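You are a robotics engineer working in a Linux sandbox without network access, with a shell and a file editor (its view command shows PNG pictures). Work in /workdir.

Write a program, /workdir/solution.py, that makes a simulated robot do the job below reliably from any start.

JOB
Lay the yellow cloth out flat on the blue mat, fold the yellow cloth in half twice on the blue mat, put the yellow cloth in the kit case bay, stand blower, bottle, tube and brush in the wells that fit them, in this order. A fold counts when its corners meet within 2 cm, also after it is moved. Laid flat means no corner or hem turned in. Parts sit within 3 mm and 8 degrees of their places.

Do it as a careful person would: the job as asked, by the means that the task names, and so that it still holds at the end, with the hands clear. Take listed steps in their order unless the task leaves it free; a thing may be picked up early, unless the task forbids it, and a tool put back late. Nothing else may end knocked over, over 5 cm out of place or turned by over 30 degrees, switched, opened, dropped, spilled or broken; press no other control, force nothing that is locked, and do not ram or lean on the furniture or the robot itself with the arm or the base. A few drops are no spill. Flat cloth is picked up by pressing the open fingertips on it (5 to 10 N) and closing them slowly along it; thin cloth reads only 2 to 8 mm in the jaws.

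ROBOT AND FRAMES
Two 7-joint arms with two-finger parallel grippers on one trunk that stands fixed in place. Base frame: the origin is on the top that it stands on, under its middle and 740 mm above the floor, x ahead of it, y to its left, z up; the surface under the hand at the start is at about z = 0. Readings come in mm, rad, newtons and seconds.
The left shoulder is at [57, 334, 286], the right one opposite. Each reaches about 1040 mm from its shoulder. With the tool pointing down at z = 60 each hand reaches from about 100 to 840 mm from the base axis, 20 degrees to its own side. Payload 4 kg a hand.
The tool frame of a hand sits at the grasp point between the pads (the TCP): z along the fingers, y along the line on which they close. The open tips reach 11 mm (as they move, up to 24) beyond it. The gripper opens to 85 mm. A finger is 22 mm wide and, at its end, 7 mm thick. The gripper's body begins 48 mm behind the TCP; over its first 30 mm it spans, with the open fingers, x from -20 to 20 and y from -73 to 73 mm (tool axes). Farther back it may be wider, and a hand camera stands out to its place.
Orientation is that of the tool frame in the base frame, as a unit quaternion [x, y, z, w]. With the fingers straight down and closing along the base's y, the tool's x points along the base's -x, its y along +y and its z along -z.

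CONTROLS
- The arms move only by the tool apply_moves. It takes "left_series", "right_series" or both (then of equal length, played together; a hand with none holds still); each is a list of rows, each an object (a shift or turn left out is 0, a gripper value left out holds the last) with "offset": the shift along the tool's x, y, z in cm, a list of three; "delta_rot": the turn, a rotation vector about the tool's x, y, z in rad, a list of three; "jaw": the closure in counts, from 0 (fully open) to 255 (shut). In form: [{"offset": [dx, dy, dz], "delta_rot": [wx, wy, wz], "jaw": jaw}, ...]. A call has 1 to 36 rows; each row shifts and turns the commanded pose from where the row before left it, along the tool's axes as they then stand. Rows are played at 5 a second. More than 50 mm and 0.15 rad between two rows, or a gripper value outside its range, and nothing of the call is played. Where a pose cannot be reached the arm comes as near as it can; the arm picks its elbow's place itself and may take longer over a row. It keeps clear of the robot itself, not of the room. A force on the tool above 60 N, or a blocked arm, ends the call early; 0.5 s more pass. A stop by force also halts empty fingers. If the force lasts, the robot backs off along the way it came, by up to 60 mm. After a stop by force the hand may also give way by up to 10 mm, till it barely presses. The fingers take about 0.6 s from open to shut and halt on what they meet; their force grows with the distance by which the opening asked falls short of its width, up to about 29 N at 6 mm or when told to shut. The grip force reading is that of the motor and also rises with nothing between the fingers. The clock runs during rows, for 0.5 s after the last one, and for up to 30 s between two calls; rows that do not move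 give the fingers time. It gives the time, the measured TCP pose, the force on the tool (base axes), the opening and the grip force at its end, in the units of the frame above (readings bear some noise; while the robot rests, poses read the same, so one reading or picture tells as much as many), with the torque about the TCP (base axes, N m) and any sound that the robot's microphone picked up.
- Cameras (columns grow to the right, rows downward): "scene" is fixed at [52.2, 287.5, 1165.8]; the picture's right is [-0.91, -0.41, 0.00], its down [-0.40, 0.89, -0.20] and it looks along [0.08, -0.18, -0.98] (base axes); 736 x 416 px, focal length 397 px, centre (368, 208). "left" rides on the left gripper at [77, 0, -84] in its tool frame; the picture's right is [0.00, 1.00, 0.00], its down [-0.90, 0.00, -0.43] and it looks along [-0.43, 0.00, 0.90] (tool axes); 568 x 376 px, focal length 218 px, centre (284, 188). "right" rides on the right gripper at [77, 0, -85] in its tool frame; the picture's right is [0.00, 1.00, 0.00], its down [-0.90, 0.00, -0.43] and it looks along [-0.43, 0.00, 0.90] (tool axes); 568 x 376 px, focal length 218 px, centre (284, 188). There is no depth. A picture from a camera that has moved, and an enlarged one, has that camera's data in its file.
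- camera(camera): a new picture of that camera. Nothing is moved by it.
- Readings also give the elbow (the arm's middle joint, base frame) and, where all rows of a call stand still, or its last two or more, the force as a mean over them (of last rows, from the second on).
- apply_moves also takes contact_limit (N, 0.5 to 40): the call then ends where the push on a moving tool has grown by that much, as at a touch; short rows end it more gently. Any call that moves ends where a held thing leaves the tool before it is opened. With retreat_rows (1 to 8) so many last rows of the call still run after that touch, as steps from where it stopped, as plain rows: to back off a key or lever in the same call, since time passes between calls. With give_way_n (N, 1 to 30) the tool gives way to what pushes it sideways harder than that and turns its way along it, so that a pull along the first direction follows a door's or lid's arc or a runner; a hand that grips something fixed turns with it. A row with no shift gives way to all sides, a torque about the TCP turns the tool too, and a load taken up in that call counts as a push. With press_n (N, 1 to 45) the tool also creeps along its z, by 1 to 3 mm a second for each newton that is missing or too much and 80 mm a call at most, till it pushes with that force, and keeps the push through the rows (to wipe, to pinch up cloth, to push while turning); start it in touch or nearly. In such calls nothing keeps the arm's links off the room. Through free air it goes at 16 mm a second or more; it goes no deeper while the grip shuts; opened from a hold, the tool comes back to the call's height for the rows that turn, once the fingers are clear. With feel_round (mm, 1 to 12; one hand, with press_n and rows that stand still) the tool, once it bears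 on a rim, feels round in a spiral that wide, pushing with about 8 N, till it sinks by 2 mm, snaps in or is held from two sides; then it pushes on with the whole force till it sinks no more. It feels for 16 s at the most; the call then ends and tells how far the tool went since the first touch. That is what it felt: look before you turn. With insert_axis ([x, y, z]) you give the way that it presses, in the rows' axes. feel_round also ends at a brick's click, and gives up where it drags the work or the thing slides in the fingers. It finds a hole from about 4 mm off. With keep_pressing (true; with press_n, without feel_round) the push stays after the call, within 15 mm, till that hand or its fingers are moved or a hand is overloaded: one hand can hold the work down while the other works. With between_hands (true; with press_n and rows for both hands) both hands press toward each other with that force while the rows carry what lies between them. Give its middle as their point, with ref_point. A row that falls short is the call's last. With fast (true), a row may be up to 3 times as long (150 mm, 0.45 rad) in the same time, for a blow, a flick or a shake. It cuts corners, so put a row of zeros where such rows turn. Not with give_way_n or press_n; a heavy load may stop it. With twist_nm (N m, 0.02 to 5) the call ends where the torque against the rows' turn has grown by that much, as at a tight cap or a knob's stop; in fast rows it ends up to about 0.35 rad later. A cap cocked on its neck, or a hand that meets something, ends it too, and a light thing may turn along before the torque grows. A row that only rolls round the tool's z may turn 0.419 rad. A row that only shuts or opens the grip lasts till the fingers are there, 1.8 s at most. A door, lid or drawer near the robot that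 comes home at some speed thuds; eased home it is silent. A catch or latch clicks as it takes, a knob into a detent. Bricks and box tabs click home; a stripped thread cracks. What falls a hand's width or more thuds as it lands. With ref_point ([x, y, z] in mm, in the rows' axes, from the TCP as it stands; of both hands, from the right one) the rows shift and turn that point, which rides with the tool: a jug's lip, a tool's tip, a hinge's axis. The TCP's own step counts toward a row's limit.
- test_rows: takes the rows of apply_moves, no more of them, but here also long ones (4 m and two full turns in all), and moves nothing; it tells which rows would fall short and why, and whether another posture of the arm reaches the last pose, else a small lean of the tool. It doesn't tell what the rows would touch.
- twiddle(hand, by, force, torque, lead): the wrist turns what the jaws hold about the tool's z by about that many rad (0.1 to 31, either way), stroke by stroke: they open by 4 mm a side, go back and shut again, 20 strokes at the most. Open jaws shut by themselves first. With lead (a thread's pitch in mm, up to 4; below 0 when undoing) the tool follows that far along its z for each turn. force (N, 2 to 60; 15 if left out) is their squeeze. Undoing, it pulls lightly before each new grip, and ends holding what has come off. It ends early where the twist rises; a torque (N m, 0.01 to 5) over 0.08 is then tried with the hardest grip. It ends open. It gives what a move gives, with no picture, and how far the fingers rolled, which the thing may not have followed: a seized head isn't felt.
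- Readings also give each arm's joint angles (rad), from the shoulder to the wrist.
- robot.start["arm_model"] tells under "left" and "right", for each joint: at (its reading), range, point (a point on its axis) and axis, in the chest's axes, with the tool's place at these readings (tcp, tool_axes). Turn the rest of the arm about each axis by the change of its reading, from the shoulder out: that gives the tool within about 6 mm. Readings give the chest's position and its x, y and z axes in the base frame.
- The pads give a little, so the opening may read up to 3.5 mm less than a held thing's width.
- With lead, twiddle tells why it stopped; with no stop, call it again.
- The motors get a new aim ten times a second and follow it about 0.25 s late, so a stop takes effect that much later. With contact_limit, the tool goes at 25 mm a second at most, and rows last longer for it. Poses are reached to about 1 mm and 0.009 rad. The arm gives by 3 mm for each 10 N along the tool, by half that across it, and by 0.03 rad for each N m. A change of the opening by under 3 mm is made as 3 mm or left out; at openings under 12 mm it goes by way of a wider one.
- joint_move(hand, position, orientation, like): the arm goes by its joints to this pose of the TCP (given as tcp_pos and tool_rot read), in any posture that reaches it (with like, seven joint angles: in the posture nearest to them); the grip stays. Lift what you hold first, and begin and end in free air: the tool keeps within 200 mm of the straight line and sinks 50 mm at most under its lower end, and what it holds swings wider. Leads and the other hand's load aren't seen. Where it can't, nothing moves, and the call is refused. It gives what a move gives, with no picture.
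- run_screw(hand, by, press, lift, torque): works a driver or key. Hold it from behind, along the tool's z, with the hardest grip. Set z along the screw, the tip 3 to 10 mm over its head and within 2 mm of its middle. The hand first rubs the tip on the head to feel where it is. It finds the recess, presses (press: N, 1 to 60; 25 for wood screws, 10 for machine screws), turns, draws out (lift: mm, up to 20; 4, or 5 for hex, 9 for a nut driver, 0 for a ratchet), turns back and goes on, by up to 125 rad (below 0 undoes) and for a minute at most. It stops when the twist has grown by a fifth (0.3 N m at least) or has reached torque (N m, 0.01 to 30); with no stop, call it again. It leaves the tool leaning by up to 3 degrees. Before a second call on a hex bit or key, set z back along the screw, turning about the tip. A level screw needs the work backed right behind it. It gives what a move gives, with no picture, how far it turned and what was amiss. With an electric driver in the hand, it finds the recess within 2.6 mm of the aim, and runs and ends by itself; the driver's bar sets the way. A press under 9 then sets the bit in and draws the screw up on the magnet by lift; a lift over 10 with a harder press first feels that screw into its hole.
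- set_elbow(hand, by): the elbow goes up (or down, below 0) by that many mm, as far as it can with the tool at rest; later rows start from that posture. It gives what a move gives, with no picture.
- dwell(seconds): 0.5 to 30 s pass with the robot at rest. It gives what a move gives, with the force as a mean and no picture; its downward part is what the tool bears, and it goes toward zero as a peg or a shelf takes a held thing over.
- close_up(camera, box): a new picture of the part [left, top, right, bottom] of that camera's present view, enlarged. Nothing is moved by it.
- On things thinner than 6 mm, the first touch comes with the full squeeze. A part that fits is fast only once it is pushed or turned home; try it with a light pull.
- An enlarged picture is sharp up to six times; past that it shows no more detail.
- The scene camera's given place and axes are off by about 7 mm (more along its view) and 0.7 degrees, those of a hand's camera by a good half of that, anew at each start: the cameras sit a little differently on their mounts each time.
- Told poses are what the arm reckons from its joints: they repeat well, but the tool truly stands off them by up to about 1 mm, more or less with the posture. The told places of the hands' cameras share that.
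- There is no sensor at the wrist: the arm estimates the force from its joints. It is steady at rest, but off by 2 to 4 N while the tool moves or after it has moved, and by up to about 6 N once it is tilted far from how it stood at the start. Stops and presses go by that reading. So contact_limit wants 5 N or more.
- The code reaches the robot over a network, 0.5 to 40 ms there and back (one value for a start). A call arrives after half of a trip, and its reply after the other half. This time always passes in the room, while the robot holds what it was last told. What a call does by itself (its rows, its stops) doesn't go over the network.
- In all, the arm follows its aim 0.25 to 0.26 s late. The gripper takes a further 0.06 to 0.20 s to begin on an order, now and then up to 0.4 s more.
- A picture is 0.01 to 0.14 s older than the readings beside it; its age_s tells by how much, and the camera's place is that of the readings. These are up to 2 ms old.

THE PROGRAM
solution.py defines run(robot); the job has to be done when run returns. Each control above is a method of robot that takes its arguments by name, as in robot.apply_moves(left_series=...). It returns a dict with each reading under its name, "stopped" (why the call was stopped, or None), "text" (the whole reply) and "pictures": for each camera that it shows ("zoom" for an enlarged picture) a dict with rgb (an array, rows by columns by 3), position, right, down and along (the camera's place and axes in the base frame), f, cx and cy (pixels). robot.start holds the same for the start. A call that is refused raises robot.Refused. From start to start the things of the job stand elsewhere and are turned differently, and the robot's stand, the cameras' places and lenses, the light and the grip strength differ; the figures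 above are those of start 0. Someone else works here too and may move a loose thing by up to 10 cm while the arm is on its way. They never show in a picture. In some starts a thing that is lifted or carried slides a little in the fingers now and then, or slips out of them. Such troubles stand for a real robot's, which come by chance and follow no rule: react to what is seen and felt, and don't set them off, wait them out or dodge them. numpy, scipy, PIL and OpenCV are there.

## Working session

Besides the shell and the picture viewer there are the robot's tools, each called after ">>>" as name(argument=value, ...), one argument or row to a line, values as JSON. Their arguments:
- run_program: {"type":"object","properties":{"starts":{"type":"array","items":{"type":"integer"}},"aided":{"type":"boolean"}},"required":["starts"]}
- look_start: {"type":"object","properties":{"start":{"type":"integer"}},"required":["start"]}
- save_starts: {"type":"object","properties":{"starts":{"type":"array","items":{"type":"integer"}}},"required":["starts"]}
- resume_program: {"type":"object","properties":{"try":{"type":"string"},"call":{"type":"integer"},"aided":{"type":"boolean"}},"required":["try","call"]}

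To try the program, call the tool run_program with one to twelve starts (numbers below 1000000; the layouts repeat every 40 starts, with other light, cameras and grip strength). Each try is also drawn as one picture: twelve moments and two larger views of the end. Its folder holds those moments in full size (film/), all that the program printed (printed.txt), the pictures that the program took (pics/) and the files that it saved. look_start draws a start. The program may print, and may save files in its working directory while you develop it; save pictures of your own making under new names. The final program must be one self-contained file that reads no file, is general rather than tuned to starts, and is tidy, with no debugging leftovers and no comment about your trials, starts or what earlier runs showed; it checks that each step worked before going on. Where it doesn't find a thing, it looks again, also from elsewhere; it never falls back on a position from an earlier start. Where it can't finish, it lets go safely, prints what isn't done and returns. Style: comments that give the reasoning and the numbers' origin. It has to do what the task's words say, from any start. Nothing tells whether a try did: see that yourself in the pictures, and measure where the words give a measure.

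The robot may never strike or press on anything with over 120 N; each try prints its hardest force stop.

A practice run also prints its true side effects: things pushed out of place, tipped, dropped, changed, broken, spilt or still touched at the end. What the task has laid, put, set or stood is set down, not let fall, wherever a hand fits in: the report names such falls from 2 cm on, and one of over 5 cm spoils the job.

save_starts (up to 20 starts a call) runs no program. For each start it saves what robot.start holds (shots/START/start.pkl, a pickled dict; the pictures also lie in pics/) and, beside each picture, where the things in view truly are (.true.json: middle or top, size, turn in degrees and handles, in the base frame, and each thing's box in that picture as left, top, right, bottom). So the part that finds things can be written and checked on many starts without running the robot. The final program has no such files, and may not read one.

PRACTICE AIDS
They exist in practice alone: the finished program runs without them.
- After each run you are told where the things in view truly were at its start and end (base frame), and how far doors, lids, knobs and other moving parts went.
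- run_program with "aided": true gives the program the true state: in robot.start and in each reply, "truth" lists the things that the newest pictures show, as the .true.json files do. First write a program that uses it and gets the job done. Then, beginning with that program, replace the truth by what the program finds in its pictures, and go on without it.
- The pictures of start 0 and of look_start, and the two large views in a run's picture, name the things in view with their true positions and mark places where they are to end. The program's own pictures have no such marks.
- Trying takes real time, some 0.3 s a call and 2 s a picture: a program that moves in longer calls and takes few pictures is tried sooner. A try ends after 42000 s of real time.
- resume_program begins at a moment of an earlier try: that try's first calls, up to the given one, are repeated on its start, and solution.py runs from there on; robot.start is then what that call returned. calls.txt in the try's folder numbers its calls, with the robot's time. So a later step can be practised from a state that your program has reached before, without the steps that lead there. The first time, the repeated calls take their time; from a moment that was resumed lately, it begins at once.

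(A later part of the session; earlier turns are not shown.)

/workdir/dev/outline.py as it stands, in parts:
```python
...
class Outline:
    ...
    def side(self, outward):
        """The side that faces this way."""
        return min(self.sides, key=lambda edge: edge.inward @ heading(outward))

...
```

View /workdir/pics/a.png

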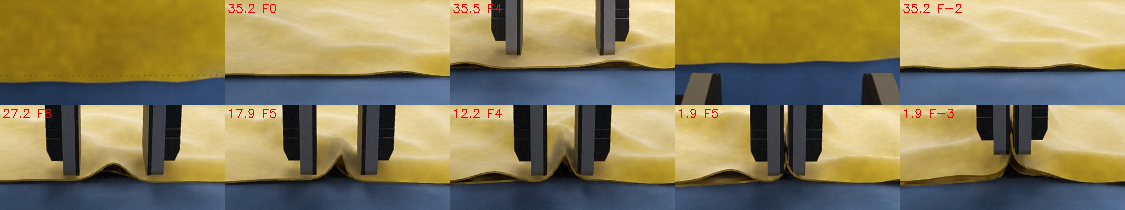

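```bash
cd /workdir; python3 - <<'E'
import cv2,numpy as np
a=cv2.imread('runs/025_start11/side.png');b=cv2.imread('runs/027_start11/side.png')
t=[a[105:210,50:175],a[105:210,275:400],a[105:210,500:625],a[0:105,225:350],b[105:210,275:400]]
im=cv2.resize(np.hstack([x[15:90] for x in t]),None,fx=2.4,fy=2.4,interpolation=cv2.INTER_CUBIC)
for x in range(0,im.shape[1],60): cv2.line(im,(x,172),(x,180),(255,255,255),1)
cv2.imwrite('pics/a.png',im)
E
```

```text
(no output)
```

View /workdir/pics/a.png

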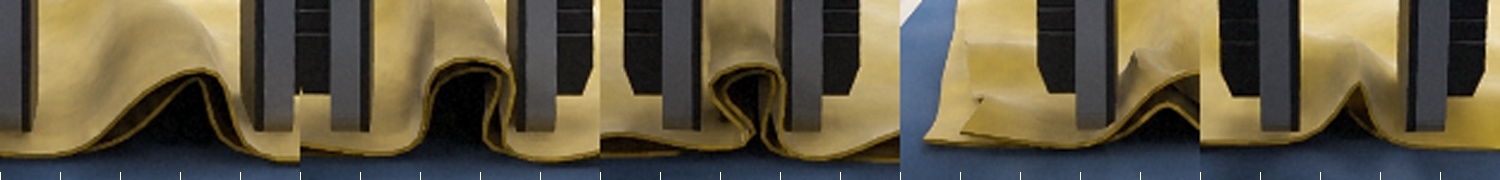

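```bash
cd /workdir; ls; wc -l dev/*.py; cat mk; cat pl sv
```

```text
__pycache__
dev
lg
ll
mk
mont.py
pics
pl
runs
shots
solution.py
start0
summ.py
sv
   499 dev/cloth.py
   224 dev/cloth_old.py
   406 dev/cloth_v2.py
   319 dev/core.py
    20 dev/e1.py
    12 dev/e10.py
     8 dev/e11.py
    29 dev/e12.py
    23 dev/e13.py
    61 dev/e14.py
     8 dev/e15.py
     8 dev/e16.py
     8 dev/e17.py
    15 dev/e18.py
    27 dev/e2.py
    29 dev/e3.py
    40 dev/e4.py
    38 dev/e5.py
    11 dev/e6.py
    20 dev/e7.py
    25 dev/e8.py
    12 dev/e9.py
     8 dev/ed.py
    25 dev/fake.py
    80 dev/hang.py
    87 dev/lib0.py
    64 dev/lib1.py
    40 dev/lib2.py
    32 dev/off.py
   199 dev/outline.py
   408 dev/parts.py
    17 dev/probe.py
    90 dev/spy.py
   135 dev/survey.py
    13 dev/t1.py
    20 dev/t10.py
    27 dev/t11.py
    17 dev/t12.py
    25 dev/t13.py
    44 dev/t14.py
    13 dev/t15.py
     4 dev/t16.py
    16 dev/t17.py
    19 dev/t2.py
     9 dev/t3.py
    22 dev/t4.py
    27 dev/t5.py
    17 dev/t6.py
     8 dev/t7.py
    15 dev/t8.py
    14 dev/t9.py
   444 dev/vision.py
  3781 total
#!/bin/bash
cd /workdir/dev; for f in "$@"; do cat $f.py; echo; echo; done > ../solution.py; python3 -m py_compile ../solution.py
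#!/bin/bash
# pl RUN_start [from-pattern] [width]
sed -n "/${2:-.}/,\$p" /workdir/runs/$1/log.txt | grep -vE "look o|locate|unwind" | tr -d "'" | sed 's/PRINT Trying again/T/' | cut -c1-${3:-130}
#!/bin/bash
cd /workdir; d=$(ls -d runs/*_start* | tail -1); ./pl ${d#runs/} . ${1:-150} | head -${2:-14}; python3 -c "
import cv2;im=cv2.imread('$d/side.png');cv2.imwrite('pics/a.png',im[im.max(axis=(1,2))>0])"
```

```bash
cd /workdir; cat dev/core.py
```

```text
from dataclasses import dataclass, replace
from functools import cached_property
import itertools
import re

import cv2
import numpy as np
from scipy import ndimage
from scipy.optimize import least_squares
from scipy.spatial.distance import cdist
from scipy.spatial.transform import Rotation

# Lengths are in mm and angles in degrees, in the base frame, unless a name says otherwise.

HANDS = ("left", "right")
SIDE = {"left": 1, "right": -1}
OTHER = {"left": "right", "right": "left"}
UP = np.array([0.0, 0.0, 1.0])
TOOL_DOWN = np.diag([-1.0, 1.0, -1.0])
JAW_MAX, HALF_FINGER = 85.0, 11.0
ROW_S, ROW_RAD, CALL_ROWS = 0.2, 0.14, 36  # apply_moves' row time and limits, the turn with a margin
FULL_SPEED = 240.0                         # mm/s: 48 of the 50 mm allowed in a row

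# From arm_model: the wrist lies 310 behind the TCP; with these links and the elbow's
# stop at 145 degrees it can be 243 to 735 from the shoulder. A margin is kept at both ends.
SHOULDER = {hand: np.array([60.0, 330.0 * SIDE[hand], 286.0]) for hand in HANDS}
UPPER_ARM, FOREARM, WRIST_BACK = 421.0, 314.0, 310.0
WRIST_NEAR, WRIST_FAR = 256.0, 712.0
WRIST_BEND, WRIST_ROLL = 110.0, 165.0  # the last two joints stop at 117 and 175


class Trouble(Exception):
    """A step did not work; the message says what was seen or felt."""


def unit(vector):
    return np.asarray(vector, float) / max(np.linalg.norm(vector), 1e-9)


def heading(angle):
    return np.array([np.cos(np.radians(angle)), np.sin(np.radians(angle))])


def bearing(vector):
    return float(np.degrees(np.arctan2(vector[1], vector[0])))


def wrap(angle):
    return (angle + 180.0) % 360.0 - 180.0


def left_of(vector):
    return np.array([-vector[1], vector[0]])


def at_height(xy, z):
    xy = np.asarray(xy, float)[..., :2]
    return np.concatenate([xy, np.full(xy.shape[:-1] + (1,), float(z))], axis=-1)


def tip_reach(opening):
    """How far the tips stand beyond the TCP: an arc through the stated 11 (open) and 24 (shut)."""
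    return 24.4 - 57.0 + np.sqrt(57.0 ** 2 - (opening / 2 - 5.0) ** 2)


# ---------------------------------------------------------------- moving the arms


@dataclass(frozen=True, eq=False)
class Pose:
    """A hand's pose. At yaw 0 it closes along y, with its camera toward the robot; yaw is not
    wrapped, so that a turn never crosses the wrist's stop. lean points where the wrist leans to."""
    pos: np.ndarray
    yaw: float
    lean: np.ndarray = (0.0, 0.0)

    def __post_init__(self):
        object.__setattr__(self, "pos", np.array(self.pos, float))
        object.__setattr__(self, "lean", np.array(self.lean, float))

    @cached_property
    def axes(self):
        lean = Rotation.from_rotvec([-self.lean[1], self.lean[0], 0.0], degrees=True)
        return (lean * Rotation.from_euler("z", self.yaw, degrees=True)).as_matrix() @ TOOL_DOWN

    @property
    def wrist(self):
        return self.pos - WRIST_BACK * self.axes[:, 2]

    def moved(self, shift):
        return replace(self, pos=self.pos + shift)

    def raised(self, by):
        return self.moved([0.0, 0.0, by])

    def toward(self, other, share):
        return Pose(self.pos + share * (other.pos - self.pos), self.yaw + share * (other.yaw - self.yaw),
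                    self.lean + share * (other.lean - self.lean))


def tilted(pos, yaw, tilt):
    """A pose tilted about the closing line, with the camera on the upper side."""
    return Pose(pos, yaw, tilt * heading(yaw))


def middle_yaw(hand, pose):
    """The yaw at which the last joint is at zero: the camera then faces away from the shoulder."""
    return bearing(pose.wrist - SHOULDER[hand]) + 180.0 * SIDE[hand]


def unwound(hand, pose):
    """The same pose, its yaw counted within the wrist's range."""
    middle = middle_yaw(hand, pose)
    return replace(pose, yaw=middle + wrap(pose.yaw - middle))


def forearm(hand, pose):
    """The direction from the elbow, in its highest place, to the wrist."""
    reach = pose.wrist - SHOULDER[hand]
    span = np.linalg.norm(reach)
    share = np.clip((span ** 2 + FOREARM ** 2 - UPPER_ARM ** 2) / (2 * span * FOREARM), -1, 1)
    return share * reach / span - np.sqrt(1 - share ** 2) * unit(UP - reach * reach[2] / span ** 2)


def plain_posture(hand, pose):
    """The seven joint angles at which the arm takes this pose within one upright plane."""
    azimuth, lower, tool = bearing(pose.wrist - SHOULDER[hand]), forearm(hand, pose), pose.axes[:, 2]
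    upper, hinge = unit(pose.wrist - FOREARM * lower - SHOULDER[hand]), at_height(heading(azimuth + 90), 0)

    def angle(first, second, axis):
        return np.degrees(np.arctan2(np.linalg.det([first, second, axis]), first @ second))

    bend, roll = unit(np.cross(lower, tool)), middle_yaw(hand, pose) - pose.yaw
    roll += wrap(angle(bend, -pose.axes[:, 1], tool) - roll)
    return np.array([-SIDE[hand] * azimuth, angle(UP, upper, hinge), 0, angle(upper, lower, hinge),
                     SIDE[hand] * angle(hinge, bend, lower), angle(lower, tool, bend), SIDE[hand] * roll])


def in_reach(hand, pose):
    """Whether the arm takes this pose in its plain posture, with all joints well within their ranges."""
    return (WRIST_NEAR < np.linalg.norm(pose.wrist - SHOULDER[hand]) < WRIST_FAR
            and bool(np.all(np.abs(plain_posture(hand, pose)[5:]) < (WRIST_BEND, WRIST_ROLL))))


def row_between(old, new):
    return {"offset": (old.axes.T @ (new.pos - old.pos) / 10).tolist(),
            "delta_rot": Rotation.from_matrix(old.axes.T @ new.axes).as_rotvec().tolist()}


def hand_balls(pose, opening):
    """The hand and wrist as balls (middles, radii), measured in the other hand's pictures."""
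    finger = [(x, side * (opening / 2 + 3.5), tip_reach(opening) - back, 5.5)
              for x in (-6, 6) for back in (5.5, 15, 25, 35) for side in (-1, 1)]
    links = [(0, side * y, z, radius) for side in (-1, 1)
             for y, z, radius in ((opening / 2 + 14, -20, 17), (opening / 4 + 30, -45, 21), (46, -68, 23))]
    body = [(0, 0, -70, 32), (0, 0, -110, 42), (82, 0, -98, 22), (50, 0, -100, 24), (-34, 0, -98, 27),
            (52, 25, -148, 33), (52, -25, -148, 33)] + [(0, 0, z, 52) for z in range(-160, -320, -50)]
    balls = np.array(finger + links + body, float)
    return pose.pos + balls[:, :3] @ pose.axes.T, balls[:, 3]


def gap_between(first, second):
    """The least gap between two sets of balls."""
    return float(np.min(cdist(first[0], second[0]) - first[1][:, None] - second[1]))


def hands_gap(poses, opening):
    """The gap between the hands. The robot itself holds their points 178 behind the TCP about 140 apart."""
    wrists = [poses[hand].pos - 178 * poses[hand].axes[:, 2] for hand in HANDS]
    return min(np.linalg.norm(wrists[0] - wrists[1]) - 140,
               gap_between(*(hand_balls(poses[hand], opening) for hand in HANDS)))


def arms_gap(poses):
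    """The gap between the forearms, which the robot keeps about 140 apart."""
    left, right = (poses[hand].wrist - np.linspace(0, FOREARM, 9)[:, None] * forearm(hand, poses[hand]) for hand in HANDS)
    return cdist(left, right).min() - 140


def along_way(first, last, pitch=40.0):
    """Both hands' poses along a straight stretch, about pitch mm (or half as many degrees) apart."""
    length = max(max(np.linalg.norm(last[hand].pos - first[hand].pos), 2 * abs(last[hand].yaw - first[hand].yaw))
                 for hand in last)
    return [{**first, **{hand: first[hand].toward(last[hand], share) for hand in last}}
            for share in np.linspace(0, 1, int(length / pitch) + 2)[1:]]


@dataclass
class Step:
    """One straight stretch for one or both hands; the jaws go evenly to their new opening."""
    poses: dict = None
    jaws: dict = None
    speed: float = FULL_SPEED
    rows: int = 1


class Arms:
    """Turns absolute poses into apply_moves' relative rows and keeps the newest readings."""

    def __init__(self, robot):
        self.robot = robot
        self.readings = dict(robot.start)
        self.aim, self.jaw = {}, {}
        for hand in HANDS:
            self.aim[hand] = self.first_pose(hand)
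            self.jaw[hand] = self.width(hand)

    def first_pose(self, hand):
        pose = self.measured(hand, 0.0)
        last_joint = np.degrees(self.readings[hand + "_joint angles"][6])
        return self.measured(hand, middle_yaw(hand, pose) - SIDE[hand] * last_joint)

    def measured(self, hand, near_yaw):
        axes = Rotation.from_quat(self.readings[hand + "_tool_rot"]).as_matrix()
        back = -axes[:, 2]
        lean = unit(back[:2]) * np.degrees(np.arctan2(np.linalg.norm(back[:2]), back[2]))
        upright = Rotation.from_rotvec([lean[1], -lean[0], 0.0], degrees=True).as_matrix() @ axes
        yaw = near_yaw + wrap(bearing(-upright[:, 0]) - near_yaw)
        return Pose(self.readings[hand + "_tcp_pos"], yaw, lean)

    def pose(self, hand):
        return self.measured(hand, self.aim[hand].yaw)

    def width(self, hand):
        return self.readings[hand + "_width"]

    def force(self, hand):
        return np.array(self.readings[hand + "_ft_force"], float)

    def winding(self, hand):
        """How far the first and third joints have wound away from the plain posture."""
        off = np.degrees(self.readings[hand + "_joint angles"]) - plain_posture(hand, self.pose(hand))
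        return np.abs(off[[0, 2]]).max()

    def unwind(self, hand):
        """Brings the arm back to its plain posture, if it can. The hand ends where it began."""
        pose = self.pose(hand)
        log('unwind', hand, round(self.winding(hand)))
        try:
            self.readings.update(self.robot.joint_move(
                hand=hand, position=pose.pos.tolist(), orientation=Rotation.from_matrix(pose.axes).as_quat().tolist(),
                like=np.radians(plain_posture(hand, pose)).tolist()))
        except self.robot.Refused as refusal:
            print("The arm keeps its posture:", refusal)
        self.aim[hand] = self.pose(hand)

    def rows_for(self, steps, hands):
        """The rows of these steps, each with the aims and openings that it leads to."""
        aim, jaw, rows = dict(self.aim), dict(self.jaw), []
        for step in steps:
            first, first_jaw = dict(aim), dict(jaw)
            goal, count = {**aim, **(step.poses or {})}, step.rows
            for hand in hands:
                shift = np.linalg.norm(goal[hand].pos - aim[hand].pos)
                marks = [aim[hand].toward(goal[hand], share).axes for share in np.linspace(0, 1, 5)]
                turn = 4 * max(Rotation.from_matrix(a.T @ b).magnitude() for a, b in zip(marks, marks[1:]))
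                count = max(count, int(np.ceil(shift / (step.speed * ROW_S))), int(np.ceil(turn / ROW_RAD)))
            for share in np.arange(1, count + 1) / count:
                row = {}
                for hand in hands:
                    new = first[hand].toward(goal[hand], share)
                    row[hand], aim[hand] = row_between(aim[hand], new), new
                    if hand in (step.jaws or {}):
                        jaw[hand] = first_jaw[hand] + share * (step.jaws[hand] - first_jaw[hand])
                        row[hand]["jaw"] = int(np.clip(round(255 * (1 - jaw[hand] / JAW_MAX)), 0, 255))
                rows.append((row, dict(aim), dict(jaw)))
        return rows

    def move(self, *steps, **options):
        """Plays the steps. Returns why they ended early, or None."""
        hands = [hand for hand in HANDS if any(hand in {**(s.poses or {}), **(s.jaws or {})} for s in steps)]
        rows = self.rows_for(steps, hands)
        for first in range(0, len(rows), CALL_ROWS):
            part = rows[first:first + CALL_ROWS]
            series = {hand + "_series": [row[hand] for row, *_ in part] for hand in hands}
            reply = self.robot.apply_moves(**series, **options)
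            self.readings.update(reply)
            short = next((line for line in reply["text"].splitlines() if "out of reach" in line), None)
            cause = reply["stopped"] or short
            last = re.search(r"row (\d+)", reply["text"]) if cause else None
            _, self.aim, self.jaw = part[min(int(last.group(1)), len(part)) - 1 if last else -1]
            for hand in hands:
                # Rows add to the robot's own aim, which is known only from the readings after a
                # stop. Pressed on something the tool stands off its aim, so no reading is taken then.
                seen = self.pose(hand)
                astray = np.linalg.norm(seen.pos - self.aim[hand].pos) > 1.5 and seen.pos[2] > 75
                if cause or astray or "press_n" in options:
                    self.aim[hand] = seen
            if cause:
                return cause
        return None

    def go(self, *steps, **options):
        """Plays steps that have to run to their end."""
        cause = self.move(*steps, **options)
        if cause:
            raise Trouble(f"a move ended early: {cause}")

    def settle(self, *steps):
        """Plays steps that end in free air and rests there, so that pictures and readings agree."""
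        self.go(*steps, Step(rows=2))
        for hand in steps[-1].poses:
            self.aim[hand] = replace(self.aim[hand], pos=self.pose(hand).pos)

    def can_follow(self, way):
        """Asks the robot whether the hands can go through these poses from where they are."""
        aim, series = dict(self.aim), {hand: [] for hand in HANDS if any(hand in poses for poses in way)}
        for poses in way:
            first, goal = dict(aim), {**aim, **poses}
            count = int(max(abs(goal[hand].yaw - aim[hand].yaw) for hand in series) // 60) + 1
            for share, hand in itertools.product(np.arange(1, count + 1) / count, series):
                new = first[hand].toward(goal[hand], share)
                series[hand].append(row_between(aim[hand], new))
                aim[hand] = new
        try:
            text = self.robot.test_rows(**{hand + "_series": rows for hand, rows in series.items()})["text"]
        except self.robot.Refused:
            return False
        return "every row is in reach" in text and "fall short" not in text
```

```bash
cd /workdir; cat dev/cloth.py
```

```text
# ---------------------------------------------------------------- handling the cloth

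PRESS = 0.8       # the arm gives 3 mm for 10 N: this and the cloth's 1.7 mm press with about 8 N
INSET = 16.0      # of a pinch from the corner: half a finger and a margin
SLACK = 3.0       # left between two grips, since taut cloth would be pulled out of one
SHOWING = 9.0     # of the lower layer's hem after the first fold: room for a fingertip's corner
DOUBLE = 2.55     # a ridge of one layer reads 1.6 to 2.4 in the jaws, one of two layers 2.6 to 3.8
EMPTY = 0.25      # shut jaws read 0.0, and 0.7 more for each layer between them
NEAR = 125.0      # the least x for hanging cloth, which then clears the mast's foot
HANG = np.array([350.0, 40.0, 470.0])  # the cloth's diagonal (424) then hangs clear of the case
HANG_YAWS = 135.0 + np.arange(-150, 151, 30)
WATCH = tilted([350, -220, 215], -90, 75)
ASIDE = tilted([430, -330, 250], -90, 45)
LEANS = sorted(itertools.product((0, 5, -5, 10, -10, 15, -15, 20, -20, 28, 35), repeat=2), key=np.linalg.norm)
HEAP, FLAT, STRIP, PACKET, STOWED = range(5)


@dataclass(frozen=True)
class Pinch:
    """A way to take hold of flat cloth. On an edge it closes across the edge, with the outer fingertip
    that far on the cloth (bite), the inner one at rest, and the hand rolled outward by so much."""
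    opening: float
    bite: float = None
    roll: float = 0.0


HEM = Pinch(28.0, bite=3.0)  # narrower ones often push up no ridge
MIDDLE = Pinch(36.0)
# Friction alone takes only the top layer of a packet. So the outer finger slides on the mat and
# pushes up all four, while the roll lets the inner one stand on top of them.
SCOOP = Pinch(38.0, bite=-7.0, roll=6.0)


def holding(point, yaw, lean):
    """The pose that has the shut fingertips' middle at this point."""
    pose = Pose(point, yaw, lean)
    return pose.moved(-tip_reach(0) * pose.axes[:, 2])


def tips_at(point, yaw, tilt):
    """The pose with the shut fingertips' middle above this point, and their lowest edge at its height."""
    return holding(point + HALF_FINGER * abs(np.sin(np.radians(tilt))) * UP, yaw, tilt * heading(yaw))


def tips_of(pose):
    return pose.pos + tip_reach(0) * pose.axes[:, 2]


def eased(hand, pose):
    """The pose, leant about its fingertips as little as it takes to be in reach."""
    away = unit((pose.wrist - SHOULDER[hand])[:2])
    options = (holding(tips_of(pose), pose.yaw, pose.lean + way * more * away) for more in range(0, 41, 4) for way in (1, -1))
    return next((option for option in options if in_reach(hand, option)), pose)


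def shifted(poses, xy=(0, 0), z=0.0):
    return {hand: pose.moved(at_height(xy, z)) for hand, pose in poses.items()}


def span_of(poses):
    return tips_of(poses["left"]) - tips_of(poses["right"])


def spaced(poses, by):
    """Both hands' poses, this much further apart."""
    return {hand: pose.moved(SIDE[hand] * by / 2 * unit(span_of(poses))) for hand, pose in poses.items()}


@dataclass(frozen=True, eq=False)
class Mark:
    """Where a hand is to hold the cloth: this deep inside a point of the rim."""
    rim: np.ndarray
    inward: np.ndarray
    depth: float

    @property
    def point(self):
        return at_height(self.rim + self.depth * self.inward, 0)


def edge_marks(edge, pinch):
    return [Mark(rim, edge.inward, pinch.bite + pinch.opening)
            for rim in (edge.start + INSET * edge.along, edge.end - INSET * edge.along)]


@dataclass(frozen=True)
class Way:
    """Both hands' poses from a pinch to its release, and the mark that each one takes."""
    cost: float
    poses: list
    marks: dict


class Cloth:
    """Lays the cloth out, folds it and puts it into the bay. It looks before each step and
    goes on from the state that it sees, so a step that failed is made good."""

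    def __init__(self, site):
        self.site, self.arms = site, site.arms
        self.stage, self.spreads = HEAP, 0
        self.random = np.random.default_rng(1)

    @property
    def middle(self):
        """Where the flat cloth is to lie: 18 inside the mat's far edge and 45 from the case."""
        return np.array([self.site.far - 18, self.site.case.outline()[:, 1].min() - 45]) - CLOTH / 2

    def in_bay(self, xy, margin=0.0):
        return bool(np.all(np.abs(self.site.case.local(xy) - BAY_MIDDLE) < BAY_HALF - margin))

    def floor(self, xy):
        return CASE_FLOOR if self.in_bay(xy) else 0.0

    def look(self):
        """Finds the cloth and checks on the case from afar, then takes the outline from four sides."""
        site = self.site
        site.travel({**site.lookout(self.middle[1], (380, 380)), "left": site.over_case()})
        whole = [site.eyes.look(hand) for hand in HANDS]
        site.follow_case(whole[0])
        rough = Outline(whole, (10, site.right), (site.far + 40, site.case.centre[1] + 140))
        low, high = rough.line.min(axis=0) - 30, rough.line.max(axis=0) + 30
        box, views = box_round((low + high) / 2, (high - low) / 2, 0, 20), []
        for reaches in ((380, 480), (480, 380)):
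            site.travel(site.lookout(np.clip(rough.middle[1], -150, 220), reaches))
            views += [site.eyes.look(hand, box) for hand in HANDS]
        outline = Outline(views, low, high, self.floor(rough.middle) + 1)
        if DEBUG: dump(outline, self)
        return outline

    def stage_of(self, outline):
        """What the outline shows. A heap can look like a fold, so it counts one step on at the most."""
        lengths = np.array(sorted(outline.side_pairs, key=sum))
        stray = max(outline.stray(edge) for edge in outline.sides)
        inside = outline.line[:, 0].max() < self.site.far + 4

        def sized(short, long):
            return all(low < length < high for pair, (low, high) in zip(lengths, (short, long)) for length in pair)

        # A fold whose corners miss by some mm leaves the cloth wider than its half by half of that.
        whole, half = (CLOTH - 16, CLOTH + 14), (CLOTH / 2 - 14, CLOTH / 2 + 11)
        packet = sized(half, half) and stray < 14
        stages = {STOWED: packet and self.in_bay(outline.line, -2), PACKET: packet and not self.in_bay(outline.middle),
                  STRIP: sized(half, whole) and stray < 11,
                  FLAT: sized(whole, whole) and stray < 10.5 and outline.least_reach > CLOTH - 23
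                  and outline.area > 0.965 * CLOTH ** 2}
        log('sides', R0(lengths), round(stray, 1), round(outline.least_reach), round(outline.area / CLOTH ** 2, 3), inside)
        return max((stage for stage, seen in stages.items() if seen and inside and stage <= self.stage + 1), default=HEAP)

    # ------------------------------------------------------------ pinching

    def has_room(self, hand, pose, opening, margin=8.0):
        return in_reach(hand, pose) and self.site.clearance(hand_balls(pose, opening)) > margin

    @staticmethod
    def pressed(poses, opening, slide):
        """Where the hands press on the mat with open fingers if, on shutting, they are to slide to these poses."""
        return shifted(poses, -np.asarray(slide), tip_reach(opening) - tip_reach(0) - PRESS)

    def pinch(self, poses, opening, slide=(0, 0)):
        """Presses the fingertips on the cloth, shuts them and lifts them just off it. Returns the jaws' openings."""
        start = self.pressed(poses, opening, slide)
        self.arms.go(Step(shifted(start, z=13), speed=120), Step(start, speed=30), Step(rows=1),
                     Step(shifted(poses, z=-PRESS), dict.fromkeys(poses, 0), rows=7), Step(rows=2),
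                     Step(shifted(poses, z=6), speed=30), Step(rows=1))
        log('pinch', [self.arms.width(h) for h in poses])
        return {hand: self.arms.width(hand) for hand in poses}

    def unpinch(self, poses, opening, slide=(0, 0)):
        """Undoes a pinch: the fingertips press on the cloth and draw its ridge flat as they open."""
        end = self.pressed(poses, opening + 3, slide)
        self.arms.go(Step(shifted(poses, z=-PRESS), speed=30), Step(end, dict.fromkeys(poses, opening + 3), rows=7),
                     Step(rows=1), Step(shifted(end, z=9), speed=30), Step(shifted(end, z=70)))

    def pair_way(self, marks, stations, pinch, least_lean):
        """The best way for both hands through these pairs of points, closing across the line between them.
        They lean along it as little as it takes to have reach and room. None if no way does."""
        ways = []
        for first, *cameras in itertools.product((0, 1), (0, 180), (0, 180)):
            ends = {"left": first, "right": 1 - first}
            turns = np.unwrap([bearing(pair[first] - pair[1 - first]) for pair in stations], period=360)
            if np.abs(wrap(turns - 90)).max() > 112:  # the arms would cross
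                continue
            yaws, apart = {}, {}
            for hand, camera in zip(HANDS, cameras):
                halfway = Pose(stations[len(turns) // 2][ends[hand]], turns.mean() + camera)
                yaws[hand] = turns - turns.mean() + unwound(hand, halfway).yaw
                apart[hand] = SIDE[hand] * (-1 if camera else 1)

            def poses_at(index, leans):
                return {hand: tips_at(stations[index][ends[hand]], yaws[hand][index], apart[hand] * lean)
                        for hand, lean in zip(HANDS, leans)}

            def fits(poses):
                return (all(self.has_room(hand, pose, pinch.opening + 4) for hand, pose in poses.items())
                        and hands_gap(poses, pinch.opening + 4) > 4 and arms_gap(poses) > 10)

            slide = self.slide_of(pinch, marks[0])
            take = next((leans for leans in LEANS if min(leans) >= least_lean and fits(poses_at(0, leans))
                         and fits(shifted(poses_at(0, leans), -slide))), None)
            lay = take and next((leans for leans in LEANS if fits(poses_at(-1, leans))), None)
            for start, end in ((take, take), (take, lay)) if lay else ():
                poses = [poses_at(index, leans) for index, leans in enumerate(np.linspace(start, end, len(stations)))]
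                if all(fits(pair) for pair in poses):
                    turning = sum(abs(yaws[hand][0] - self.arms.aim[hand].yaw) for hand in HANDS) / 40
                    ways.append(Way(np.abs([start, end]).sum() + np.ptp(turns) / 6 + turning, poses,
                                    {hand: marks[end] for hand, end in ends.items()}))
                    break
        return min(ways, key=lambda way: way.cost, default=None)

    @staticmethod
    def slide_of(pinch, mark):
        """How far the hands slide while they shut. On an edge the inner fingers stay put, so the cloth isn't dragged."""
        return np.zeros(2) if pinch.bite is None else pinch.opening / 2 * mark.inward

    def trailing_way(self, marks, pinch, lead, hang, end, outward, run, least_lean=-90):
        """The way to lift the cloth by these marks till it hangs free, and to trail it down for the length
        of run till the hands are at either side of end. What faced the bearing lead then faces outward."""
        points, back, swing = np.array([mark.point for mark in marks]), -heading(outward), wrap(outward - lead)
        start, end = points.mean(axis=0), at_height(end, self.floor(end))

        def station(middle, share):
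            return middle + turned(points - start, share * swing)

        # The hands rise over the cloth's middle, so that it isn't dragged.
        up = at_height(start[:2] + 0.45 * hang * np.mean([mark.inward for mark in marks], axis=0), hang + CASE_TOP)
        up[0] = max(up[0], NEAR)
        top = end + at_height(run * back, hang + CASE_TOP - end[2])
        stations = [points, station(start + [0.1, 0.1, 0.3] * (up - start), 0)]
        stations += [station(up + share * (top - up), share) for share in np.linspace(0, 1, int(abs(swing) / 25) + 3)]
        stations += [station(end + at_height(far * back, z), 1)
                     for far, z in ((run, hang), (run - 0.3 * hang, 0.76 * hang), (30, 25), (8, 8), (0, 0))]
        return self.pair_way(marks, stations, pinch, least_lean)

    def take(self, outline, way, pinch):
        """Pinches the cloth at the way's marks, after a last look from just above. Returns the
        hands' poses there and their openings, or None if they can't go that way after all."""
        slide, poses = self.slide_of(pinch, way.marks["left"]), {}
        for limit in (30, 10):
            self.site.unwind(limit)
            self.site.travel(shifted(way.poses[0], -slide, 70), pinch.opening)
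            if self.arms.can_follow(way.poses):
                break
        else:
            return None
        log('way', round(way.cost), [(round(p.yaw), round(p.lean @ heading(p.yaw))) for q in (way.poses[0], way.poses[-1]) for p in q.values()])
        for hand, mark in way.marks.items():
            shift = outline.shift_in(self.site.eyes.look(hand, box_round(mark.rim, 55, 0, 5)), mark.rim + 8 * mark.inward)
            if shift is None:
                raise Trouble("the cloth is no longer where it was")
            shift, pose = shift + outline.rim(mark.rim, mark.inward) * mark.inward, way.poses[0][hand]
            poses[hand] = holding(tips_of(pose) + at_height(shift, 0), pose.yaw, pose.lean - pinch.roll * mark.inward)
            if not self.has_room(hand, poses[hand].moved(at_height(-slide, 0)), pinch.opening + 4, 5):
                return None
        return poses, self.pinch(poses, pinch.opening, slide)

    def trail(self, way, taken):
        """Carries the cloth along the way, from the poses in which it was taken. Returns the last poses."""
        more = np.linalg.norm(span_of(taken)) - np.linalg.norm(span_of(way.poses[0])) - SLACK
        path = [spaced(poses, more) for poses in way.poses[1:]]
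        self.arms.go(*(Step(poses, speed=150) for poses in path[:-4]), Step(rows=4))
        if DEBUG: SPY.peek(); log('hanging', [self.arms.width(h) for h in HANDS], SPY.spreadof())
        self.arms.go(*(Step(poses, speed=speed) for poses, speed in zip(path[-4:-1], (110, 140, 70))))
        return path[-1]

    def let_fall_over(self, poses, outward, layers):
        """Lets go of a crease. It stands up between the fingers, so the rear ones then push it over."""
        ahead, z = heading(outward), 0.8 * layers
        self.arms.go(Step(shifted(poses, z=z), speed=40), Step(shifted(poses, 9 * ahead, z), dict.fromkeys(HANDS, 18), rows=3),
                     Step(rows=1), Step(shifted(poses, 28 * ahead, z + 7), speed=40), Step(shifted(poses, 30 * ahead, 80)))

    # ------------------------------------------------------------ laying it flat

    def spread(self, outline):
        """Trails the cloth out by the neatest hem, or by a long part of one. Returns whether it did.
        A corner that tucked under tends to do so again, so chance has a growing share in the choice."""
        edges = outline.hems + [(edge, 60 + (CLOTH - edge.length) / 3) for edge in outline.hem_parts
                                if 120 < edge.length < CLOTH - 25]
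        plans, depth = [], HEM.bite + HEM.opening
        for number, (edge, flaws) in enumerate(sorted(edges, key=lambda pair: pair[1])[:5]):
            marks, lead = edge_marks(edge, HEM), bearing(-edge.inward)
            for outward in (0, 180):
                if abs(wrap(outward - lead)) < 125 and max(mark.rim[0] for mark in marks) < self.site.far + 3:
                    end = self.middle + (CLOTH / 2 - depth + outward / 30) * heading(outward)
                    run = min(end[0] - NEAR, 370) if outward == 0 else 325
                    way = self.trailing_way(marks, HEM, lead, np.hypot(CLOTH, CLOTH - edge.length) - depth + 5, end, outward, run)
                    if way:
                        plans.append((flaws + way.cost / 4 + self.random.uniform(0, 8 * self.spreads), number, way, outward))
        tried = []
        for _, number, way, outward in sorted(plans, key=lambda plan: plan[0]):
            if number not in tried and len(tried) < 3:
                tried.append(number)
                log('spread', round(np.linalg.norm(span_of(way.poses[0])) + 2 * INSET), 'faces', round(bearing(-way.marks['left'].inward)), 'to', outward)
                poses, widths = self.take(outline, way, HEM) or (None, None)
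                if poses and all(EMPTY < width < DOUBLE + 0.2 for width in widths.values()):
                    self.unpinch(self.trail(way, poses), HEM.opening, -(HEM.opening / 2 + 1.5) * heading(outward))
                    return True
                if poses:
                    self.unpinch(poses, HEM.opening, self.slide_of(HEM, way.marks["left"]))
        return False

    def corner_pinch(self, corner):
        """The left hand's pose and opening for pinching up a corner of the outline; None if it has no room."""
        edge = max(corner.before, corner.after, key=lambda edge: edge.length)
        if edge.length > 35 and corner.angle > 60:
            closing, opening = edge.inward, 30.0
            inset = min(INSET + self.random.uniform(0, 40), edge.length - 15)
            point = corner.tip + inset * (edge.along if edge is corner.after else -edge.along) + (HEM.bite + opening / 2) * closing
        else:
            closing, opening = left_of(corner.inward), 40.0
            point = corner.tip + (corner.gap + 20) * corner.inward
        options = [unwound("left", tips_at(at_height(point, self.floor(point)), bearing(closing) + side, tilt))
                   for tilt in (0, 12, -12, 24, 36) for side in (90, -90)]
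        options = [pose for pose in options if point[0] < self.site.far - 15
                   and self.has_room("left", pose, opening + 4) and in_reach("left", pose.raised(150))]
        pose = min(options, key=lambda pose: np.linalg.norm(pose.lean) + 0.05 * abs(pose.yaw - 100), default=None)
        return pose and (pose, opening)

    def take_corner(self, outline):
        """Lifts the cloth by the bend of its outline that looks most like one of its corners. Chance
        has a share in the choice, lest the same heap come about again and again."""
        def looks(corner):
            return (min(corner.before.length, corner.after.length, 50) - abs(corner.angle - 78) - 3 * corner.gap
                    + self.random.uniform(0, 20))

        pinches = filter(None, map(self.corner_pinch, sorted(outline.corners, key=looks, reverse=True)))
        for pose, opening in itertools.islice(pinches, 3):
            log('corner', R0(pose.pos), opening, R0(pose.lean), R0(np.sort(np.linalg.norm(SPY.corners()[:, :2] - pose.pos[:2], axis=1))) if SPY.truth else '')
            self.site.unwind(20)
            self.site.travel({"left": pose.raised(70), "right": ASIDE}, opening)
            if self.pinch({"left": pose}, opening)["left"] > EMPTY:
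                self.arms.go(Step({"left": pose.raised(150)}, speed=120))
                return
            self.unpinch({"left": pose}, opening)
        raise Trouble("no corner of the cloth could be pinched up")

    def scan(self):
        """Hangs the cloth from the left hand and turns it before the right one's camera."""
        yaws = HANG_YAWS if self.arms.aim["left"].yaw < HANG_YAWS.mean() else HANG_YAWS[::-1]
        self.arms.go(Step({"left": tips_at(HANG, yaws[0], 0), "right": WATCH}, {"right": JAW_MAX}, speed=150), Step(rows=8))
        if self.arms.winding("right") > 15:
            self.arms.unwind("right")
        views = {}
        for yaw in yaws:
            self.arms.go(Step({"left": tips_at(HANG, yaw, 0)}, rows=5), Step(rows=3))
            views[yaw] = self.site.eyes.look("right", box_round(HANG, 100, HANG[2] - 430, HANG[2] - 130))
        if DEBUG: dump_scan(HANG, views)
        return Drape(HANG, views)

    def snatch(self, tip):
        """Turns this tip of the hanging cloth toward the right hand, which takes it. Returns the spot, or None."""
        yaw = HANG_YAWS.mean() + np.clip(wrap(-62 - tip.facing - HANG_YAWS.mean()), -150, 150)
        facing = np.clip(wrap(tip.facing + yaw), -70, -45)
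        spot = HANG + turned(tip.point - 16 * unit(tip.point), yaw) - at_height(18 * heading(facing), 0)
        pose = tilted(spot, facing, 70)
        ready, there = (pose.moved(-back * pose.axes[:, 2]) for back in (100, tip_reach(0)))
        if not (in_reach("right", ready) and self.has_room("right", there, 56)):
            log('no reach', R0(spot), round(facing))
            return None
        turn_rows = int(abs(yaw - self.arms.aim["left"].yaw) / 6) + 1
        self.arms.go(Step({"left": tips_at(HANG, yaw, 0), "right": ready}, {"right": 56}, rows=turn_rows), Step(rows=10))
        self.arms.go(Step({"right": there}, speed=80), Step(jaws={"right": 0}, rows=4), Step(rows=1))
        log('snatch', round(tip.distance), round(tip.seen, 1), round(np.linalg.norm(tip.point[:2])), R0(spot), round(facing), self.arms.width("right"))
        if self.arms.width("right") > EMPTY:
            return spot
        self.arms.go(Step(jaws={"right": 56}, rows=2), Step({"right": ready}))
        return None

    def lay_from_air(self, spot):
        """Swings the line between the two grips level, and trails the cloth onto the mat toward the
        robot. The grips stay crumpled, but the hem that hung lowest comes to lie free and straight."""
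        span = np.linalg.norm(spot - HANG) - 4
        far, y = self.site.far, self.middle[1] - 10
        yaws = {"left": 90 if self.arms.aim["left"].yaw < 180 else 255, "right": -90}
        way = [{hand: eased(hand, holding([far + dx, y + SIDE[hand] * span / 2, z], yaws[hand], (0, 0))) for hand in HANDS}
               for dx, z in ((30, 335), (-35, 270), (-165, 140), (-285, 25), (-315, 10))]
        now, first, swing = dict(self.arms.aim), unit(HANG - spot), []
        for share in np.linspace(0, 1, 7)[1:]:
            line = span * unit((1 - share) * first + share * np.array([0, 1, 0]))
            upper = HANG + [share, share, share ** 2] * ([far + 30, y + span / 2, 335] - HANG)
            poses = {hand: now[hand].toward(way[0][hand], share) for hand in HANDS}
            swing.append({hand: holding(point, pose.yaw, pose.lean)
                          for (hand, pose), point in zip(poses.items(), (upper, upper - line))})
        self.arms.go(*(Step(poses, speed=150) for poses in swing), Step(rows=5))
        log('level', round(span), [self.arms.width(h) for h in HANDS])
        if DEBUG: SPY.peek()
        self.arms.go(*(Step(poses, speed=140) for poses in way[1:]),
                     Step(shifted(way[-1], z=6), dict.fromkeys(HANDS, 36), rows=3), Step(rows=2),
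                     Step(shifted(way[-1], z=90), speed=150))

    def flatten(self, outline):
        """Held at both ends of a hem, the cloth falls open. A heap shows no hem, so it is first hung
        from one corner, which brings the next ones out along its lower rim."""
        if self.spreads < (8 if outline.area > 0.8 * CLOTH ** 2 else 3):
            done = self.spread(outline)
            self.spreads += 1
            if done or outline.area > 0.9 * CLOTH ** 2 and self.spreads < 4:
                return
        self.spreads = 0
        self.take_corner(outline)
        tips = sorted((tip for tip in self.scan().tips if 200 < tip.distance < 345), key=lambda tip: -tip.promise)
        log('tips', R0([(t.distance, t.promise) for t in tips[:4]]))
        for tip in tips[:3]:
            spot = self.snatch(tip)
            if spot is not None:
                self.lay_from_air(spot)
                return
        raise Trouble("no second corner of the hanging cloth could be taken")

    # ------------------------------------------------------------ folding and stowing

    def crease_way(self, outline, across, outward, longer, least_lean):
        """The way to lift the cloth by the middles of the side that faces across and of the opposite one,
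        and to trail it toward outward. The half that comes to lie below is made longer by so much."""
        sides, ways = [outline.side(across), outline.side(across + 180)], []
        for lead in bearing(sides[0].middle - sides[1].middle) + np.array([90, -90]):
            # A leaning fingertip's low corner is then 1.5 inside the rim.
            marks = [Mark(side.middle - longer / 2 * heading(lead), side.inward, HALF_FINGER + 1.5 if least_lean > 0 else INSET)
                     for side in sides]
            if abs(wrap(outward - lead)) < 125:
                ways.append(self.trailing_way(marks, MIDDLE, lead, CLOTH / 2 + 8, self.middle + 110 * heading(outward),
                                              outward, 240, least_lean))
        return min(filter(None, ways), key=lambda way: way.cost, default=None)

    def fold_once(self, outline):
        """Lifted along its middle, the cloth hangs with its halves face to face, and is trailed down so.
        The corners are never touched, so they stay flat. The crease is best laid along x, which puts
        the hands side by side for the next fold."""
        ways = [(self.crease_way(outline, across, outward, SHOWING, -90), outward) for across in (0, 90) for outward in (90, -90, 0)]
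        for way, outward in sorted((plan for plan in ways if plan[0]), key=lambda plan: plan[0].cost + 40 * (plan[1] == 0))[:3]:
            log('fold 1', round(bearing(span_of(way.poses[0]))), 'to', outward)
            poses, widths = self.take(outline, way, MIDDLE) or (None, None)
            if poses and min(widths.values()) > EMPTY:
                self.let_fall_over(self.trail(way, poses), outward, 2)
                return
            if poses:
                self.unpinch(poses, MIDDLE.opening)
                raise Trouble("the cloth wasn't pinched up for its first fold")
        self.spread(outline)

    def fold_again(self, outline):
        """The same across the strip. Friction takes only the layer that is touched, so the fingertips
        lean, and their low corners stand on the lower hem, which carries the upper one up with it."""
        way = self.crease_way(outline, bearing(max(outline.sides, key=lambda side: side.length).inward), 0, 0, 10)
        log('fold 2')
        poses, widths = way and self.take(outline, way, MIDDLE) or (None, None)
        if poses is None:
            self.stage = HEAP
            self.flatten(outline)
        elif min(widths.values()) > DOUBLE:
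            self.let_fall_over(self.trail(way, poses), 0, 4)
        else:  # an upper layer taken alone is drawn back, so that more of the lower one shows
            poses = {hand: pose.moved(at_height(5 * (widths[hand] < DOUBLE) * way.marks[hand].inward, 0)) for hand, pose in poses.items()}
            self.arms.go(Step(shifted(poses, z=6), speed=30))
            self.unpinch(poses, MIDDLE.opening)
            raise Trouble("not both layers were pinched up for the second fold")

    def stow(self, outline):
        """Carries the packet by its last crease, round which all four layers hang, and trails it into the bay."""
        case, edge, depth = self.site.case, outline.side(0), SCOOP.bite + SCOOP.opening
        way = self.trailing_way(edge_marks(edge, SCOOP), SCOOP, bearing(-edge.inward), CLOTH / 2 - depth + 12,
                                case.place(BAY_MIDDLE + [CLOTH / 4 - depth, 0]), case.turn, 135)
        log('stow')
        poses, widths = way and self.take(outline, way, SCOOP) or (None, None)
        if poses is None:
            raise Trouble("no way into the bay was found for the cloth")
        if min(widths.values()) < EMPTY:
            self.let_fall_over(poses, bearing(-edge.inward), 4)
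            raise Trouble("the folded cloth wasn't scooped up")
        self.let_fall_over(self.trail(way, poses), case.turn, 4)

    def recover(self):
        """After a step that failed: lowers what is still held onto the mat, and frees the hands."""
        arms = self.arms
        holders = [hand for hand in HANDS if arms.jaw[hand] < 5 and arms.width(hand) > EMPTY]
        if holders:
            hand, idle = holders[0], OTHER[holders[0]]
            arms.move(Step(jaws={idle: 40}, rows=3), Step({idle: arms.aim[idle].raised(50)}, speed=100))
            arms.move(Step({idle: tilted([430, 400 * SIDE[idle], 330], 90 * SIDE[idle], 30)}))
            # It is first lifted clear of the table's edge, over which it would pull itself down.
            yaw, (x, y) = SIDE[hand] * np.clip(SIDE[hand] * arms.aim[hand].yaw, 45, 240), self.middle
            for point in ((x + 40, y, HANG[2]), (x + 110, y, 400), (x - 110, y, 25)):
                arms.move(Step({hand: eased(hand, holding(point, yaw, (0, 0)))}, speed=130))
        self.site.withdraw()

    def finish(self):
        steps = {HEAP: self.flatten, FLAT: self.fold_once, STRIP: self.fold_again, PACKET: self.stow}
        for _ in range(ROUNDS):
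            try:
                outline = self.look()
                self.stage = self.stage_of(outline)
                log('STAGE', self.stage, SPY.cloth(), SPY.spreadof())
                if DEBUG: SPY.stages.append(self.stage); SPY.check_stop(self)
                if self.stage == STOWED:
                    return
                steps[self.stage](outline)
            except Trouble as trouble:
                print("Trying again:", trouble)
                self.recover()
        raise Trouble("the cloth didn't come to lie as it should")
```

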